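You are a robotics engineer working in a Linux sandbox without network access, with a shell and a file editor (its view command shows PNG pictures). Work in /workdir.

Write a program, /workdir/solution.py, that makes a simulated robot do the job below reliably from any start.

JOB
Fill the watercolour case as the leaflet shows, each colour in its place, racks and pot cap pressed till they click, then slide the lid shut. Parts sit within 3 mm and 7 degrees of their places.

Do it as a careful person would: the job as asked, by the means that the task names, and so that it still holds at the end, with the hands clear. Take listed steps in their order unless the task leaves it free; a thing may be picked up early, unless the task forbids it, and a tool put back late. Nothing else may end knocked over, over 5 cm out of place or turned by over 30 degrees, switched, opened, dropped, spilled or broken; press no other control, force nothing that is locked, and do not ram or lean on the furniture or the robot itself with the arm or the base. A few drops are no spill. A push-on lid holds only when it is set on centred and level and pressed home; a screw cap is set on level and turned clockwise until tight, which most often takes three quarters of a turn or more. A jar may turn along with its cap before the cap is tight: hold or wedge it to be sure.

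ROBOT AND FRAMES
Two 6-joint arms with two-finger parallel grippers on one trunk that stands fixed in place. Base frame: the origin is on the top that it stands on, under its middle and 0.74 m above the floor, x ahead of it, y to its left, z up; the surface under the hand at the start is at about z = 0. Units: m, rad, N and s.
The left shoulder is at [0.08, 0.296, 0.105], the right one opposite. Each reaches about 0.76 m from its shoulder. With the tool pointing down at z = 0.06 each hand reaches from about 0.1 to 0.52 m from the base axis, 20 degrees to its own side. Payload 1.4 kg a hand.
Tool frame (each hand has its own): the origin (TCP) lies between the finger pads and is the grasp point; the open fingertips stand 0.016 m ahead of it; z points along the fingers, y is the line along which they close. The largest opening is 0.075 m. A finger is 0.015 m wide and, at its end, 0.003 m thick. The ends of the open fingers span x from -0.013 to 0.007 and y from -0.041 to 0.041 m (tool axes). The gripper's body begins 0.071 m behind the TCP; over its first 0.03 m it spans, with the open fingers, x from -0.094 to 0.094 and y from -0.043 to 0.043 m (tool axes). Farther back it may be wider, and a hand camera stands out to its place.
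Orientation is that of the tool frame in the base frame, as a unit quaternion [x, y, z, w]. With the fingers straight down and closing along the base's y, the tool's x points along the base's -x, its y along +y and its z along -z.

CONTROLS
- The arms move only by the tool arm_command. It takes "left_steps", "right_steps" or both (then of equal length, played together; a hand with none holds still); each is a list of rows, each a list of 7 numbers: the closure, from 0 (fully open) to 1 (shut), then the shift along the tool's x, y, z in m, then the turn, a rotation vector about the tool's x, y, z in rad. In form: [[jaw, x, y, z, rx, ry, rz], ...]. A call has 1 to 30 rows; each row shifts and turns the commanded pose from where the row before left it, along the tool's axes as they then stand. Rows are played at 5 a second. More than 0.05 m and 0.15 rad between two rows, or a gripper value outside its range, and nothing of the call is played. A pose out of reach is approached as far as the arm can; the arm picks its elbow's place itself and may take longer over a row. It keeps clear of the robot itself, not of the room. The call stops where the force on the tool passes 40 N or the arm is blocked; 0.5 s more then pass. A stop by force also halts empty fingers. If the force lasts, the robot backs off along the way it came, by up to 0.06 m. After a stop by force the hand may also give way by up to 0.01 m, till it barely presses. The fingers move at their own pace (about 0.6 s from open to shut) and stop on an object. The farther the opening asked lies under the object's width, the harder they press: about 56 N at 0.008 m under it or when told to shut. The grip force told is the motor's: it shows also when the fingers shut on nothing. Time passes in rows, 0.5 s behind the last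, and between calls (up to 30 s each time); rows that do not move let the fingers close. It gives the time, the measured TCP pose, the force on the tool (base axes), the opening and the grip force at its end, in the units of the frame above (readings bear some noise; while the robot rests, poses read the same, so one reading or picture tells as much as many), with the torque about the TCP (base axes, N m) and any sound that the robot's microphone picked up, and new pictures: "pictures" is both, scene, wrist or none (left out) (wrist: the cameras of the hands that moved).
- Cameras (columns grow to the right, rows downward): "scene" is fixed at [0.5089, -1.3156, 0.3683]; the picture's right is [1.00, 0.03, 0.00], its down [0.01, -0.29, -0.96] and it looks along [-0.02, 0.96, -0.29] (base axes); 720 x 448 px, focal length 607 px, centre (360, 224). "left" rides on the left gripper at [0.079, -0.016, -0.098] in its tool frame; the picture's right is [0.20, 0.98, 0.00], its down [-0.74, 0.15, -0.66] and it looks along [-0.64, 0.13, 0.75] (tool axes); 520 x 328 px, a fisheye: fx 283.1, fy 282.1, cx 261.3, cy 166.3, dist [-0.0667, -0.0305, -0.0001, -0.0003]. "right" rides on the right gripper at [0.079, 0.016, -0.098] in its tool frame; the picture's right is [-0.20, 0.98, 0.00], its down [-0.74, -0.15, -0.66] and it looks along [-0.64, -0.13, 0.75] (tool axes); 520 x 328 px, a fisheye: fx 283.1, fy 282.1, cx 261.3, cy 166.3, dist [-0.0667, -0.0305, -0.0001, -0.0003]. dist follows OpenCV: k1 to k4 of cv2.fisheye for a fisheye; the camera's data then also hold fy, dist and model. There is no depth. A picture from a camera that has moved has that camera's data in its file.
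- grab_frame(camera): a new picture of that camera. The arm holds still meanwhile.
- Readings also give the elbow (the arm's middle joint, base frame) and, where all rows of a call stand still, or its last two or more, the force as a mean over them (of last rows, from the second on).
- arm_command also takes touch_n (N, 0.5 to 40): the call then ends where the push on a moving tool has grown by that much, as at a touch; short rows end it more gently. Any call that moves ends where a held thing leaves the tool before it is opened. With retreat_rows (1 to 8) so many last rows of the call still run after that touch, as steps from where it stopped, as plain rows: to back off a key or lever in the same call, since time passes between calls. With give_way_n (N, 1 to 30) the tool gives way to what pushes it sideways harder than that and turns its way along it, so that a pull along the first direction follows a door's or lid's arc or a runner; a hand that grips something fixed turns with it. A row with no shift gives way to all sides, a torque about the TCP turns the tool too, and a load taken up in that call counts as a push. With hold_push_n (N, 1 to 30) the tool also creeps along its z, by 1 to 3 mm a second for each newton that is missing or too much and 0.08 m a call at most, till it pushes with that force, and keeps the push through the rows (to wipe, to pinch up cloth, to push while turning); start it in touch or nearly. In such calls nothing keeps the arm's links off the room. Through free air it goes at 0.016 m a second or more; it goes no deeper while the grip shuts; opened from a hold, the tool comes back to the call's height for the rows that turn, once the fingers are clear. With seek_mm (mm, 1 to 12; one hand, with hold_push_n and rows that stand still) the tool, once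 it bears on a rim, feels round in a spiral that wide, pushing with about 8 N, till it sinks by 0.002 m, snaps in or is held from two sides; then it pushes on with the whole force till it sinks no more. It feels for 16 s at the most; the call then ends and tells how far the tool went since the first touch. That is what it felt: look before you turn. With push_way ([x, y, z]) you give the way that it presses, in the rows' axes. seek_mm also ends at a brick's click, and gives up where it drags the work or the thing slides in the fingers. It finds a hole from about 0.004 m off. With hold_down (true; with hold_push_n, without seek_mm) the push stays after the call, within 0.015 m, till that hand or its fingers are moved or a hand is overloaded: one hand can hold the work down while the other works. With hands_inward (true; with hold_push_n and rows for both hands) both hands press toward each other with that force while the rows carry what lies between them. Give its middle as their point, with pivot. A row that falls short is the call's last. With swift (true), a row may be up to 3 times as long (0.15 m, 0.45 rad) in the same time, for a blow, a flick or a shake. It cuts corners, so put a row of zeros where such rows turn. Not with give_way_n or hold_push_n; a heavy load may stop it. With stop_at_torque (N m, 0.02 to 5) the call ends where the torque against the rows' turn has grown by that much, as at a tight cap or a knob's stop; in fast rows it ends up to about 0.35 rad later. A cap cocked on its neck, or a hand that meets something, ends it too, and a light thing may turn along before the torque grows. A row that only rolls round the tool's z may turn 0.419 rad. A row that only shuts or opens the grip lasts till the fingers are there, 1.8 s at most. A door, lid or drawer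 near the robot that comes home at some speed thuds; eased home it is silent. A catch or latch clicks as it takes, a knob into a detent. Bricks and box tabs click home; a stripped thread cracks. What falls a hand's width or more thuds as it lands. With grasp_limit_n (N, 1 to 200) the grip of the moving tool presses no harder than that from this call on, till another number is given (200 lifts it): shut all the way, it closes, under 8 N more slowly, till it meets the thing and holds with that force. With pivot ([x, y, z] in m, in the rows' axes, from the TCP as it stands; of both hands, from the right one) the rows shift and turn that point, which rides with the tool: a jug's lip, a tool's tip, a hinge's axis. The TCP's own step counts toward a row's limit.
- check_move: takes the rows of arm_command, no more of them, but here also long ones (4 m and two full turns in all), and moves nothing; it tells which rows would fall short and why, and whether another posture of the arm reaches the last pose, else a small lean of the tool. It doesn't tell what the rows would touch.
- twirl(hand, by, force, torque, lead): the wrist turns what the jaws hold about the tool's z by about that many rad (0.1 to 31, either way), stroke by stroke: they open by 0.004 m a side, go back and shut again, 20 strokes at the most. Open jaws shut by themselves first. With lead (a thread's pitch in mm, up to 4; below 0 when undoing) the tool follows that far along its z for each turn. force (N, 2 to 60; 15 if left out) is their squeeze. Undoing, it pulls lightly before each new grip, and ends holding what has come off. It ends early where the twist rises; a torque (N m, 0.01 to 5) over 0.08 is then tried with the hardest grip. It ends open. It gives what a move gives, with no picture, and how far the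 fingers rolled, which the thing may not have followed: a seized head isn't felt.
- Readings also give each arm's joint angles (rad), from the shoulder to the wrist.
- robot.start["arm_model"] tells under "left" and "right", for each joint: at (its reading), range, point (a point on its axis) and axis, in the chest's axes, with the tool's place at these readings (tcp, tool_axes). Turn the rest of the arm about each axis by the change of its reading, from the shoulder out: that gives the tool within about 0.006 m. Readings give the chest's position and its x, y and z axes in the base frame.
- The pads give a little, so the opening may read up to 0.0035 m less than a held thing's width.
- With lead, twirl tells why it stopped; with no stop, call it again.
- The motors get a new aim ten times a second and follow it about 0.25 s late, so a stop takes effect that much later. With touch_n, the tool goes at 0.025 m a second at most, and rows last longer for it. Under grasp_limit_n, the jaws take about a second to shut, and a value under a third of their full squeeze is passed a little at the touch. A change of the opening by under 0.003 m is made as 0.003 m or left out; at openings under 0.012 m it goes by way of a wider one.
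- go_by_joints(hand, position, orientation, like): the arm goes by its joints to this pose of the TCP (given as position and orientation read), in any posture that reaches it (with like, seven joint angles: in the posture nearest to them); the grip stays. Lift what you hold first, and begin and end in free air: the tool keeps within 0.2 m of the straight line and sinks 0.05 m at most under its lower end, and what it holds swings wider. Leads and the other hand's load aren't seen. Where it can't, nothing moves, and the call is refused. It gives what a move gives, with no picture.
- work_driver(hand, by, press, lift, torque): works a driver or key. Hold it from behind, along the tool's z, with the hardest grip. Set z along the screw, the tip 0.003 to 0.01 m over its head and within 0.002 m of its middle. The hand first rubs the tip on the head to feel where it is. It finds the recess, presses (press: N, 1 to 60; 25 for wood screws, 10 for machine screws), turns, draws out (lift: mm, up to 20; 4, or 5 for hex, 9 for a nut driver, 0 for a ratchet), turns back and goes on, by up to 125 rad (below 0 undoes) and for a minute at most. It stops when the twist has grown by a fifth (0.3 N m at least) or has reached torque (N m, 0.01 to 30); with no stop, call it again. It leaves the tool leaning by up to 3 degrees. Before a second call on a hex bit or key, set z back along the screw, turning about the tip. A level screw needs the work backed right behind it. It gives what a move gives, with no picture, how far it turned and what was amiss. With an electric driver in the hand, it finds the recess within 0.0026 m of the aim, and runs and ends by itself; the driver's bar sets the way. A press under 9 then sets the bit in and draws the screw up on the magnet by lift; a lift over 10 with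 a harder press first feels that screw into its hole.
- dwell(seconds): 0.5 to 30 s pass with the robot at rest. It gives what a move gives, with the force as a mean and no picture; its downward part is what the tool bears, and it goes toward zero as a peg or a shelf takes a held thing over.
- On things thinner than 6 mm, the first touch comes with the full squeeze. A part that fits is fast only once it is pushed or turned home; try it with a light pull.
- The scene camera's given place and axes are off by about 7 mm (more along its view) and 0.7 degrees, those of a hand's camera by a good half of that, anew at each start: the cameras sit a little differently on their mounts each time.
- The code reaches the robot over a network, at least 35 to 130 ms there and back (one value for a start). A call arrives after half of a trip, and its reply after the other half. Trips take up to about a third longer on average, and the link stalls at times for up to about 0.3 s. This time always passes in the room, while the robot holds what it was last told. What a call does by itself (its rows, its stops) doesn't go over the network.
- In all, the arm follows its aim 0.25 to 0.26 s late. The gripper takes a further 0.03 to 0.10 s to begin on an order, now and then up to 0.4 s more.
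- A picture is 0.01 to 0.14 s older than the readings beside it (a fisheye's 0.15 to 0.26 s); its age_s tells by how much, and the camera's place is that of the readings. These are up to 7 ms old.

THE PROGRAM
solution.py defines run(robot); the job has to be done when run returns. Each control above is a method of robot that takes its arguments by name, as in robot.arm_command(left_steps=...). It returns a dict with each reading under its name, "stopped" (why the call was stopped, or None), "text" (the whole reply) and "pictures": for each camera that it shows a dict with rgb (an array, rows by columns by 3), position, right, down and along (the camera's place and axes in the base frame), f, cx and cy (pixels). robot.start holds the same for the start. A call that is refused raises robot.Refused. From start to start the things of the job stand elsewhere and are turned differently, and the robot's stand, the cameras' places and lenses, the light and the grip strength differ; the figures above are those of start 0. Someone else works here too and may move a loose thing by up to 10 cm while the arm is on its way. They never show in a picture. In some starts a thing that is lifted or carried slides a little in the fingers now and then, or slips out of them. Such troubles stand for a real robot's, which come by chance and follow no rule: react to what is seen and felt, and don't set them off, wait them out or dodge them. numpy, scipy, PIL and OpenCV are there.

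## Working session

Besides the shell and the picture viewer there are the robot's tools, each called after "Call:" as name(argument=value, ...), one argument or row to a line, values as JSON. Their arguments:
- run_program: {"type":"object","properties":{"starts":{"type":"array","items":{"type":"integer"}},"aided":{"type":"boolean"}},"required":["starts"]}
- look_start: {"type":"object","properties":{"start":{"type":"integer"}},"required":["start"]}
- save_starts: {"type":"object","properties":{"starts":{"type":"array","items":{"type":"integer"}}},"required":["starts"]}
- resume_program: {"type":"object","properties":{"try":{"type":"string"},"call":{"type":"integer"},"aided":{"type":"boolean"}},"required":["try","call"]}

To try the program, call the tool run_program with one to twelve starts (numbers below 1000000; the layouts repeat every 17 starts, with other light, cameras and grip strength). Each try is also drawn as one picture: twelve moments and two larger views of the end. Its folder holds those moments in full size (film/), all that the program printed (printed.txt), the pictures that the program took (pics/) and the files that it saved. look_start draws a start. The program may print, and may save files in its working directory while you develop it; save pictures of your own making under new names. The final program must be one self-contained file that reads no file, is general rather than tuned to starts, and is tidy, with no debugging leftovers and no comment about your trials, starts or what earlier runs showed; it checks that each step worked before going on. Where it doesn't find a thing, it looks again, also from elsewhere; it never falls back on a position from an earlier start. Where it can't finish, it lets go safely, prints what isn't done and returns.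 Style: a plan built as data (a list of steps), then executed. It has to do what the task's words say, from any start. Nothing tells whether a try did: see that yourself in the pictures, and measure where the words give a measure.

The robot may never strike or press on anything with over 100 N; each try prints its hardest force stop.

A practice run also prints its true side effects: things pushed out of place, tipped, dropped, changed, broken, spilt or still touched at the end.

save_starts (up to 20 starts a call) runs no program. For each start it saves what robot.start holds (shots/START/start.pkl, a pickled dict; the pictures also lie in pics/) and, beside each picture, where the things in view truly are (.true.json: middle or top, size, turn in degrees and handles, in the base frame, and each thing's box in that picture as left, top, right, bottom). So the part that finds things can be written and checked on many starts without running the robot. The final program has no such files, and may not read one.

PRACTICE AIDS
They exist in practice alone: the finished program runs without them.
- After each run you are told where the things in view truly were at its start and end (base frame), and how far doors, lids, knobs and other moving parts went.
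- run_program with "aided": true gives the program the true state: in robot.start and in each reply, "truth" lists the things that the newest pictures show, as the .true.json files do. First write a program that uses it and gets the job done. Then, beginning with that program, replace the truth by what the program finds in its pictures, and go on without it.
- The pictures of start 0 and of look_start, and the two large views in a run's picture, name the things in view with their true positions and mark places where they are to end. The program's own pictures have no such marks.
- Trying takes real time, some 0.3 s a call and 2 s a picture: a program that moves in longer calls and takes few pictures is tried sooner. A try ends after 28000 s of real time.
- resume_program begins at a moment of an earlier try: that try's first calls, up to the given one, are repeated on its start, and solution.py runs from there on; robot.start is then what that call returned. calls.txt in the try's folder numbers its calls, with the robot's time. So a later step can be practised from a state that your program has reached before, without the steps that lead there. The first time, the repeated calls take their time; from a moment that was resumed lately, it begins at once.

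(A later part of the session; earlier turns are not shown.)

```bash
cd /workdir && W=210 ./ev.sh 069_start202 0 1300 | grep "TROUBLE\|search\|again\|STEP" | head -60; grep -i "pan" runs/069_start202/*.txt -l; ls runs/069_start202 | head -30
```

```text
0 STEP look over the bench s0 0s
68 STEP warm rack s1 172s
96 STEP click the warm rack s2 211s
105 STEP cool rack s3 222s
133 STEP click the cool rack s4 260s
141 STEP yellow pan s5 268s
165 STEP orange pan s6 299s
191 STEP red pan s7 329s
201 TROUBLE red pan the pan is not where it was t0 341s
223 search 7 views; found [(pan, (0.67))] 18
223 STEP red pan
233 TROUBLE red pan the pan is not where it was t1 379s
345 search 32 views; found [(lid, (0.91)), (brush, (0.66)), (cap, (0.6)), (well, (0.83)), (well, (0.78)), (pot, (0.61)), (green, (0.76)), (brown, (0.67)), (teal, (0.64)), (blue, (0.64)), (purple, (0.62)), (blac
400   again [(lid, (0.91)), (brush, (0.74)), (cap, (0.56)), (well, (0.86)), (well, (0.82)), (pot, (0.63)), (green, (0.76)), (brown, (0.66)), (purple, (0.65)), (teal, (0.59)), (pan, (0.66)), (pan, (0.62)), (pan,
400 STEP red pan
411 TROUBLE red pan the pan was not gripped t2 643s
449 search 8 views; found [(brown, (0.64)), (blue, (0.6)), (pan, (0.67)), (pan, (0.59))] 18
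461   again [(lid, (0.91)), (brush, (0.74)), (cap, (0.56)), (well, (0.86)), (well, (0.82)), (pot, (0.63)), (green, (0.76)), (purple, (0.65)), (teal, (0.59)), (pan, (0.66)), (brown, (0.65)), (pan, (0.67)), (pan,
461 STEP red pan
480 TROUBLE red pan the pan was not gripped t3 753s
517 search 8 views; found [(pan, (0.63)), (pan, (0.61)), (pan, (0.6))] 18
517   again [(lid, (0.91)), (brush, (0.74)), (cap, (0.56)), (well, (0.86)), (well, (0.82)), (pot, (0.63)), (green, (0.76)), (purple, (0.65)), (teal, (0.59)), (pan, (0.66)), (brown, (0.65)), (pan, (0.63)), (pan,
517 STEP red pan
524 TROUBLE red pan the red pan is out of reach t4 848s
634 search 32 views; found [(lid, (0.89)), (brush, (0.74)), (cap, (0.58)), (well, (0.77)), (well, (0.76)), (pot, (0.56)), (green, (0.81)), (teal, (0.67)), (purple, (0.65)), (brown, (0.64)), (black, (0.63)), (bl
672   again [(lid, (0.89)), (brush, (0.72)), (cap, (0.59)), (well, (0.78)), (well, (0.76)), (pot, (0.58)), (green, (0.82)), (teal, (0.71)), (purple, (0.65)), (black, (0.63)), (blue, (0.63)), (brown, (0.6)), (pi
672 STEP red pan
719 STEP pink pan s8 1289s
744 STEP purple pan s9 1337s
788 STEP blue pan s10 1415s
788 TROUBLE blue pan the blue pan is out of reach t5 1419s
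825 search 8 views; found [(brown, (0.59)), (pan, (0.64)), (pan, (0.62))] 18
831   again [(lid, (0.89)), (brush, (0.72)), (cap, (0.59)), (well, (0.78)), (well, (0.76)), (pot, (0.58)), (green, (0.82)), (teal, (0.71)), (brown, (0.63)), (pan, (0.64)), (pan, (0.62))] 18
831 STEP blue pan
840 TROUBLE blue pan the pan was not gripped t6 1578s
949 search 32 views; found [(lid, (0.9)), (brush, (0.73)), (cap, (0.6)), (well, (0.77)), (well, (0.73)), (pot, (0.62)), (green, (0.79)), (brown, (0.71)), (teal, (0.61)), (black, (0.58)), (pan, (0.6))] 18
980   again [(lid, (0.89)), (brush, (0.76)), (cap, (0.6)), (well, (0.82)), (well, (0.75)), (pot, (0.61)), (green, (0.78)), (brown, (0.73)), (blue, (0.61)), (black, (0.56)), (pan, (0.6))] 18
980 STEP blue pan
980 TROUBLE blue pan the blue pan is out of reach t7 1789s
1005 search 8 views; found [(teal, (0.67))] 18
1005 STEP blue pan
1017 TROUBLE blue pan the pan was not gripped t8 1864s
1054 search 8 views; found [(pan, (0.65)), (black, (0.41))] 18
1054   again [(lid, (0.89)), (brush, (0.76)), (cap, (0.6)), (well, (0.82)), (well, (0.75)), (pot, (0.61)), (green, (0.78)), (brown, (0.73)), (teal, (0.67)), (pan, (0.65))] 17
1054 STEP blue pan
1070 TROUBLE blue pan the pan was not gripped t9 1965s
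1186 search 33 views; found [(lid, (0.92)), (brush, (0.67)), (cap, (0.61)), (well, (0.79)), (well, (0.74)), (pot, (0.58)), (green, (0.78)), (brown, (0.61)), (teal, (0.6)), (black, (0.57)), (pan, (0.6))] 18
1211   again [(lid, (0.91)), (brush, (0.69)), (cap, (0.59)), (well, (0.82)), (well, (0.77)), (pot, (0.63)), (green, (0.78)), (black, (0.62)), (teal, (0.6)), (pan, (0.6)), (brown, (0.55))] 18
1211 STEP blue pan
1214 TROUBLE blue pan the blue pan is out of reach t10 2198s
1251 search 8 views; found [(brown, (0.69)), (pan, (0.56))] 18
1251   again [(lid, (0.91)), (brush, (0.69)), (cap, (0.59)), (well, (0.82)), (well, (0.77)), (pot, (0.63)), (green, (0.78)), (black, (0.62)), (teal, (0.6)), (brown, (0.69)), (pan, (0.56))] 18
1251 STEP blue pan
1264 TROUBLE blue pan the pan was not gripped t11 2304s
runs/069_start202/notes.txt
runs/069_start202/printed.txt
calls.txt
ck_s0.pkl
ck_s1.pkl
ck_s10.pkl
ck_s11.pkl
ck_s12.pkl
ck_s13.pkl
ck_s14.pkl
ck_s15.pkl
ck_s16.pkl
ck_s17.pkl
ck_s18.pkl
ck_s2.pkl
ck_s3.pkl
ck_s4.pkl
ck_s5.pkl
ck_s6.pkl
ck_s7.pkl
ck_s8.pkl
ck_s9.pkl
ck_t0.pkl
ck_t1.pkl
ck_t10.pkl
ck_t11.pkl
ck_t12.pkl
ck_t13.pkl
ck_t14.pkl
ck_t15.pkl
ck_t16.pkl
ck_t17.pkl
```

```bash
cd /workdir && cat t132.py | head -20; grep -h "mouth" runs/0[56]*/notes.txt | awk '{print $3, $5}' | sort | uniq -c | sort -k2 | awk '{printf "%s:%s(%s) ", $2,$3,$1}'; echo; grep -l "spot cap.*tilt 1[5-8][0-9]" runs/*/notes.txt; grep -n "def cap_wire" -B3 -A14 src/b_vision.py; cat x23.py
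```

```text
from vw import *
import lib
D=pickle.load(open('/tmp/spots_cap.pkl','rb'))
out=[]
if len(sys.argv)>1: lib.KK[:]=eval(sys.argv[1])
for d in D:
    v,T=d['view'],d['T']
    f=close_fit(v,CAP_KIND,CAP_KIND.wire,T,np.diag([.003,.003,.002,.004,.004,.05])**2,(6,4,2.5))
    # false places: 15 and 45 mm off
    g=[close_fit(v,CAP_KIND,CAP_KIND.wire,pose(r*np.array([np.cos(a),np.sin(a),0]))@T,np.diag([.003,.003,.002,.004,.004,.05])**2,(6,4,2.5)) for r in (.016,.05) for a in (0.5,2.6,4.7)]
    g=[x.score*(x.count>20) for x in g]
    out.append((d['run'],d['call'],d['score'],f.score,max(g[:3]),max(g[3:]),norm(between(T,f.T)[:3])/MM,(T-d['T0'])[2,3]/MM,(fit(v,CAP_KIND.wire,f.T,(.01,.01,.01,.004,.004,.01),(4,2.5)).T-d['T0'])[2,3]/MM));v._tone=None
A=np.array([o[2:] for o in out]);good=A[:,0]>.25
for i,n in enumerate(['old','new','off16','off50','moved','dz old','dz free']): print(n,np.percentile(A[good,i],[0,2,10,50,90,98,100]).round(2))
if len(sys.argv)>2: print([(o[0][-3:],o[1],o[2],round(o[3],2)) for o in out if o[3]<.5 and o[2]>.2])
print(' '.join('%s:%d'%(o[0][-3:],o[1]) for o in sorted([o for o in out if o[2]>.25 and o[3]>.35],key=lambda o:-o[6])[:12]))
0.00:False(4) 0.01:False(1) 0.02:False(1) 0.04:False(2) 0.05:False(1) 0.14:False(1) 0.16:False(2) 0.26:False(1) 0.28:False(1) 0.29:True(1) 0.31:False(1) 0.32:False(1) 0.36:False(2) 0.39:True(1) 0.51:True(1) 0.62:True(2) 0.63:False(1) 0.71:False(1) 0.76:False(1) 0.77:False(1) 0.78:False(2) 0.79:False(1) 0.80:True(1) 0.81:True(1) 0.82:True(1) 0.85:False(1) 0.87:False(2) 0.87:True(1) 0.89:False(1) 0.89:True(3) 0.90:True(2) 0.91:True(1) 0.92:True(2) 0.93:True(5) 0.94:True(4) 0.95:True(6) 0.96:True(12) 0.97:True(3) 
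runs/067_start78/notes.txt
runs/068_start78/notes.txt
293-    return cylinder_wire(*POT, eye, ANY)
294-
295-
296:def cap_wire(eye, up=UP):
297-    return cylinder_wire(*CAP, eye, BLUE, BLUE)
298-
299-
300-BRUSH_RADIUS, BRUSH_BUTT, BRUSH_NECK, BRUSH_FERRULE, BRUSH_TIP = 4.0, -78, 41, 64.5, 79
301-
302-
303-def brush_wire(eye, up=UP):
304-    """The outline of the handle, ferrule and hair; the origin lies on the axis, x runs to the tip."""
305-    side = BRUSH_RADIUS * unit(np.cross(eye, (1, 0, 0)))
306-    top = BRUSH_RADIUS * unit(eye * (0, 1, 1))
307-    butt, neck, end, tip = np.outer([BRUSH_BUTT + BRUSH_RADIUS, BRUSH_NECK, BRUSH_FERRULE, BRUSH_TIP - 3], (1, 0, 0))
308-    away = BRUSH_RADIUS * unit(np.cross(eye - MM * butt, side))
309-    return np.vstack([edge(butt - side, neck - side, PAINTED), edge(neck + side, butt + side, PAINTED),
310-                      edge(neck + top - 0.5 * side, neck + top + 0.5 * side, PAINTED, 0.7),
RESUME = None
ERR = [0, 0]
VARIANT = 0
def nudge_test(self, arm, step, equal, view):
    room, opening = self.room, arm.grasp.width + 0.008
    self.spot_held(arm, view)
    case = self.spot_case(view)
    tool = case @ step.T @ equal @ arm.grasp.shut
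    bottom = tool @ arm.hold
    lowest = np.r_[bottom[:2, 3], apply(bottom, step.kind.rim)[:, 2].min()]
    down = pose(apply(case @ step.T, MM * step.rim * UP) - lowest) @ tool
    level_with = shift(z=apply(case, NUDGE_HEIGHT * UP)[2] - apply(down, TIP)[:, 2].min()) @ down
    past = 0.0085
    sweeps = np.array([[pose(a * sign * tool[:3, 1]) @ T for a, T in ((-0.003, down), (-0.003, level_with), (past, level_with))] for sign in (1, -1)])
    boxes = room.boxes([arm.held] + [part for part in room.parts if part.kind is POT_KIND and step.kind is CAP_KIND])
    gaps = room.clearance(arm, inverse(arm.root, sweeps), opening, None, boxes).min(1)
    way = tool[:3, 1] * (1, -1)[gaps.argmax()]; side = np.cross(UP, way)
    err = pose(MM * (ERR[0] * way + ERR[1] * side))
    down, start, end = err @ sweeps[gaps.argmax()]; level_with = err @ level_with
    out = []
    def see():
        room.look(arm); t = {x['name']: x for x in SPY.log[-1][3]['truth']}
        if 'pot cap' in t and 'rinsing pot' in t:
            d = (np.array(t['pot cap']['centre']) - t['rinsing pot']['centre']) / MM
            out.append('(%d %d %d t%d)' % (round(d @ way), round(d @ side), d[2] - 11, t['pot cap']['tilt']))
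        else: out.append('?')
    arm.glide(*(pose(MM * (z * UP + x * case[:3, 0])) @ down for x, z in ((-4, 32), (-3, 20), (0, 8), (0, -3))), pace=0.008, still=2)
    see(); self.let_go(arm, opening); see()
    arm.glide(start, pace=0.005); see()
    arm.glide(end, pace=0.005); see()
    arm.glide(shift(z=0.003) @ level_with, pace=0.005); see()
    print(ERR, 'way %.0f' % (heading(case[:3, :3].T @ way) / DEG), *out)
def experiment(w):
    global QUIET
    QUIET = True
    w.survey(); w.install(PLAN[17]); step = replace(PLAN[18], way=nudge_test); w.misfits.append(step.name)
    checkpoint(w, 'a')
    w.confirm = lambda *a: True
    for e in [(0, 0), (-2, 0), (2, 0), (0, 2), (-3, 0), (3.5, 0), (0, -2), (-2, 2), (5, 0)]:
        ERR[:] = e
        try:
            part = w.install(step); part.seat = None; w.due = 0
        except Trouble as t:
            print(e, t); w.recover(False)
```

```bash
cd /workdir && python3 t130.py cap 05 06 07 && cat > t142.py <<'E'
from vw import *
import lib
D=pickle.load(open('/tmp/spots_cap.pkl','rb'));out=[];kind=CAP_KIND
for d in D:
    v,T=d['view'],d['T']
    if abs(T[2,2])<.9 or unit(v.eye-T[:3,3])[2]<.6: continue
    f=close_fit(v,kind,kind.wire,T,np.diag([.003,.003,.002,.004,.004,.05])**2,(6,4,2.5));T=f.T
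    if f.score<.4: continue
    sc=[]
    for r in (18.5,19.3,20):
        mouth = ring(r, 2 * kind.half[2] / MM, BRIGHT) * (1, 1, 1, -1, -1, -1, 1)
        g=fit(v, lambda eye, up: mouth, T if T[2, 2] > 0 else T @ kind.overturn, [0.0003] * 3 + [0.005] * 3, (2,));sc.append(g.score)
    out.append((d['run'],d['call'],T[2,2]>0,f.score,g.count,*sc));v._tone=None
up=np.array([o[5:] for o in out if o[2] and o[4]>24]);print(len(up),np.percentile(up,[50,90,98,100],axis=0).round(2))
for o in out:
    if not o[2] or o[6]>.3: print(o[:3],np.round(o[3:],2))
E
python3 t142.py
```

```text
256
165 [[0.07 0.22 0.27]
 [0.76 0.56 0.45]
 [0.84 0.77 0.49]
 [0.85 0.79 0.52]]
('054_start25', 514, np.True_) [ 0.96 21.    0.    0.37  0.51]
('055_start22', 163, np.True_) [ 0.93 32.    0.26  0.33  0.38]
('055_start27', 153, np.True_) [ 0.94 32.    0.33  0.39  0.46]
('055_start27', 177, np.True_) [ 0.93 32.    0.04  0.35  0.44]
('055_start29', 493, np.True_) [ 0.96 32.    0.08  0.34  0.41]
('055_start29', 509, np.True_) [ 0.96 32.    0.37  0.39  0.41]
('062_start52', 810, np.True_) [ 0.95 32.    0.28  0.36  0.43]
('062_start52', 826, np.True_) [ 0.93 32.    0.29  0.34  0.4 ]
('062_start63', 741, np.True_) [ 0.95 32.    0.24  0.36  0.48]
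('063_start73', 950, np.True_) [ 0.93 32.    0.06  0.31  0.4 ]
('063_start78', 850, np.True_) [ 0.95 32.    0.33  0.38  0.47]
('063_start78', 885, np.True_) [ 0.91 32.    0.02  0.36  0.44]
('063_start80', 763, np.True_) [ 0.94 32.    0.32  0.38  0.4 ]
('063_start80', 779, np.True_) [ 0.96 32.    0.33  0.36  0.43]
('064_start69', 178, np.True_) [ 0.94 32.    0.34  0.35  0.41]
('064_start69', 192, np.True_) [ 0.96 32.    0.39  0.45  0.46]
('064_start78', 187, np.True_) [ 0.94 32.    0.32  0.38  0.44]
('064_start78', 236, np.True_) [ 0.94 32.    0.32  0.38  0.45]
('064_start78', 362, np.True_) [ 0.91 32.    0.01  0.33  0.41]
('064_start78', 432, np.True_) [ 0.91 32.    0.73  0.76  0.42]
('064_start78', 435, np.True_) [ 0.8  32.    0.55  0.76  0.34]
('064_start78', 502, np.True_) [ 0.76 32.    0.81  0.39  0.23]
('064_start78', 504, np.True_) [ 0.69 32.    0.85  0.38  0.29]
('064_start78', 565, np.True_) [ 0.71 32.    0.35  0.64  0.5 ]
('064_start78', 567, np.True_) [ 0.64 32.    0.85  0.38  0.26]
('064_start78', 643, np.True_) [ 0.7  32.    0.71  0.6   0.48]
('064_start78', 645, np.True_) [ 0.65 32.    0.83  0.47  0.39]
('064_start78', 793, np.True_) [ 0.7  32.    0.76  0.54  0.39]
('064_start78', 795, np.True_) [ 0.64 32.    0.81  0.47  0.32]
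('064_start78', 856, np.True_) [ 0.77 32.    0.76  0.59  0.44]
('064_start78', 858, np.True_) [ 0.62 32.    0.81  0.55  0.33]
('064_start78', 921, np.True_) [ 0.73 32.    0.62  0.77  0.36]
('064_start78', 923, np.True_) [ 0.66 32.    0.83  0.75  0.27]
('064_start78', 1067, np.True_) [ 0.67 32.    0.63  0.6   0.47]
('064_start78', 1069, np.True_) [ 0.62 32.    0.84  0.62  0.36]
('064_start78', 1133, np.True_) [ 0.7  32.    0.66  0.46  0.25]
('064_start78', 1135, np.True_) [ 0.59 32.    0.83  0.43  0.28]
('064_start78', 1195, np.True_) [ 0.63 32.    0.68  0.56  0.42]
('064_start78', 1197, np.True_) [ 0.56 32.    0.63  0.52  0.27]
('064_start78', 1335, np.True_) [ 0.78 32.    0.72  0.66  0.29]
('064_start78', 1337, np.True_) [ 0.62 32.    0.77  0.55  0.4 ]
('064_start86', 372, np.True_) [ 0.92 32.    0.38  0.47  0.46]
('064_start86', 388, np.True_) [ 0.96 32.    0.41  0.46  0.48]
('064_start95', 212, np.True_) [ 0.96 32.    0.09  0.37  0.44]
('064_start95', 218, np.True_) [ 0.96 32.    0.36  0.39  0.52]
('064_start95', 221, np.True_) [ 0.95 32.    0.04  0.32  0.39]
('064_start95', 227, np.True_) [ 0.96 32.    0.04  0.32  0.39]
('064_start95', 230, np.True_) [ 0.96 32.    0.29  0.37  0.45]
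('064_start95', 246, np.True_) [ 0.96 32.    0.34  0.4   0.47]
('064_start97', 191, np.True_) [ 0.96 32.    0.25  0.45  0.49]
('064_start97', 210, np.True_) [ 0.89 32.    0.35  0.4   0.48]
('066_start78', 508, np.True_) [ 0.76 32.    0.82  0.53  0.42]
('066_start78', 548, np.True_) [ 0.73 32.    0.69  0.51  0.4 ]
('066_start78', 670, np.True_) [ 0.73 32.    0.75  0.56  0.45]
('066_start78', 713, np.True_) [ 0.8  32.    0.65  0.59  0.29]
('067_start78', 508, np.True_) [ 0.7  32.    0.85  0.53  0.34]
('067_start78', 514, np.True_) [ 0.72 32.    0.83  0.53  0.41]
('067_start78', 557, np.True_) [ 0.9  32.    0.7   0.79  0.51]
('067_start78', 699, np.True_) [ 0.88 32.    0.67  0.78  0.45]
('067_start78', 760, np.True_) [ 0.89 32.    0.76  0.77  0.38]
('068_start78', 508, np.True_) [ 0.72 32.    0.78  0.56  0.4 ]
('068_start78', 549, np.True_) [ 0.91 32.    0.7   0.78  0.47]
('069_start203', 910, np.True_) [ 0.95 32.    0.08  0.33  0.42]
('069_start205', 799, np.True_) [ 0.93 32.    0.41  0.35  0.44]
('069_start205', 815, np.True_) [ 0.95 32.    0.32  0.38  0.43]
('069_start210', 1216, np.True_) [ 0.88 32.    0.24  0.3   0.37]
('069_start210', 1253, np.True_) [ 0.94 32.    0.03  0.33  0.41]
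```

```bash
cd /workdir && sed -i 's/mouth=19.3/mouth=18.5/' src/f_parts.py && ./build.sh && time python3 t52.py 0 2 6 10 15 2>&1 | tail -30 | cut -c1-220
```

```text
0 39s 
   outer well 10s: PINCH r52>0(4.5)/l0 r14>14(0.1)
   lid 10s: r0.65 rem3.5 Sc(52/52 t14 r0.41) Sb(14/14 t30 r0.55) r22>22(0.3)/l0 r0>0(0.0) e0.0
   put the board back 0s: Sb(14/14 t30 r0.40)
2 64s 
   lid 9s: r0.36 rem0.0 Sc(23/23 t0 r0.25) r29>30(0.5)/l0 l0>0(0.0) e1.4
6 48s 
   purple pan 0s: Dp(96,t14,g2.1) r14>14(0.7)
   pot cap 1s: Dc(96,t50,g2.4) r44>45(1.4)/l0 r0>0(0.5)
   lid 10s: r0.68 rem4.2 Sc(54/54 t14 r0.37) Sb(14/14 t30 r0.57) r29>30(0.5)/l0 r7>7(0.0) e0.0
   put the board back 0s: Sb(14/14 t30 r0.42)
10 40s 
   teal pan 2s: Dp(96,t14,g2.3) r0>0(0.0)
   brown pan 0s: Dp(84,t14,g2.1) r0>0(0.0)
   pot 7s: PINCH r47>0(4.2)/l0 r0>0(0.0)
   pot cap 2s: Dc(96,t50,g1.2) Dc(96,t40,g1.7) r30>30(1.2)/l0 r0>0(0.5)
   lid 11s: r0.74 rem7.7 Sc(47/47 t14 r0.40) Sb(9/9 t22 r0.53) Dl(96,t30,g2.6) r37>37(0.8)/l0 r0>0(0.0) e0.0
   put the board back 0s: Sb(9/9 t22 r0.44)
15 48s 
   red pan 2s: Dp(96,t19,g2.6) r0>0(0.2)
   lid 9s: r0.76 rem6.4 Sc(52/55 t30 r0.27) Sc(9/9 t30 r0.48) Sb(14/14 t30 r0.55) r40>45(0.8)/l0 r7>7(0.0) e0.2
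   put the board back 0s: Sb(15/15 t30 r0.40)
real	4m0.047s
user	4m22.057s
sys	0m1.192s
```

```bash
cd /workdir && rm -rf bak/15_src && cp -r src bak/15_src && ./build.sh dev.py x20.py && tail -5 solution.py && df -h /workdir | tail -1
```

```text
def experiment(w):
    global QUIET
    QUIET = True
    left = work(w)
    print("LEFT", [s.name for s in left][:3], "calls", SPY.count, "clock", w.busy.reply.get("clock"), "real %.0f" % (_time.time() - T0))
/dev/vda        252G   14G   68G  17% /
```

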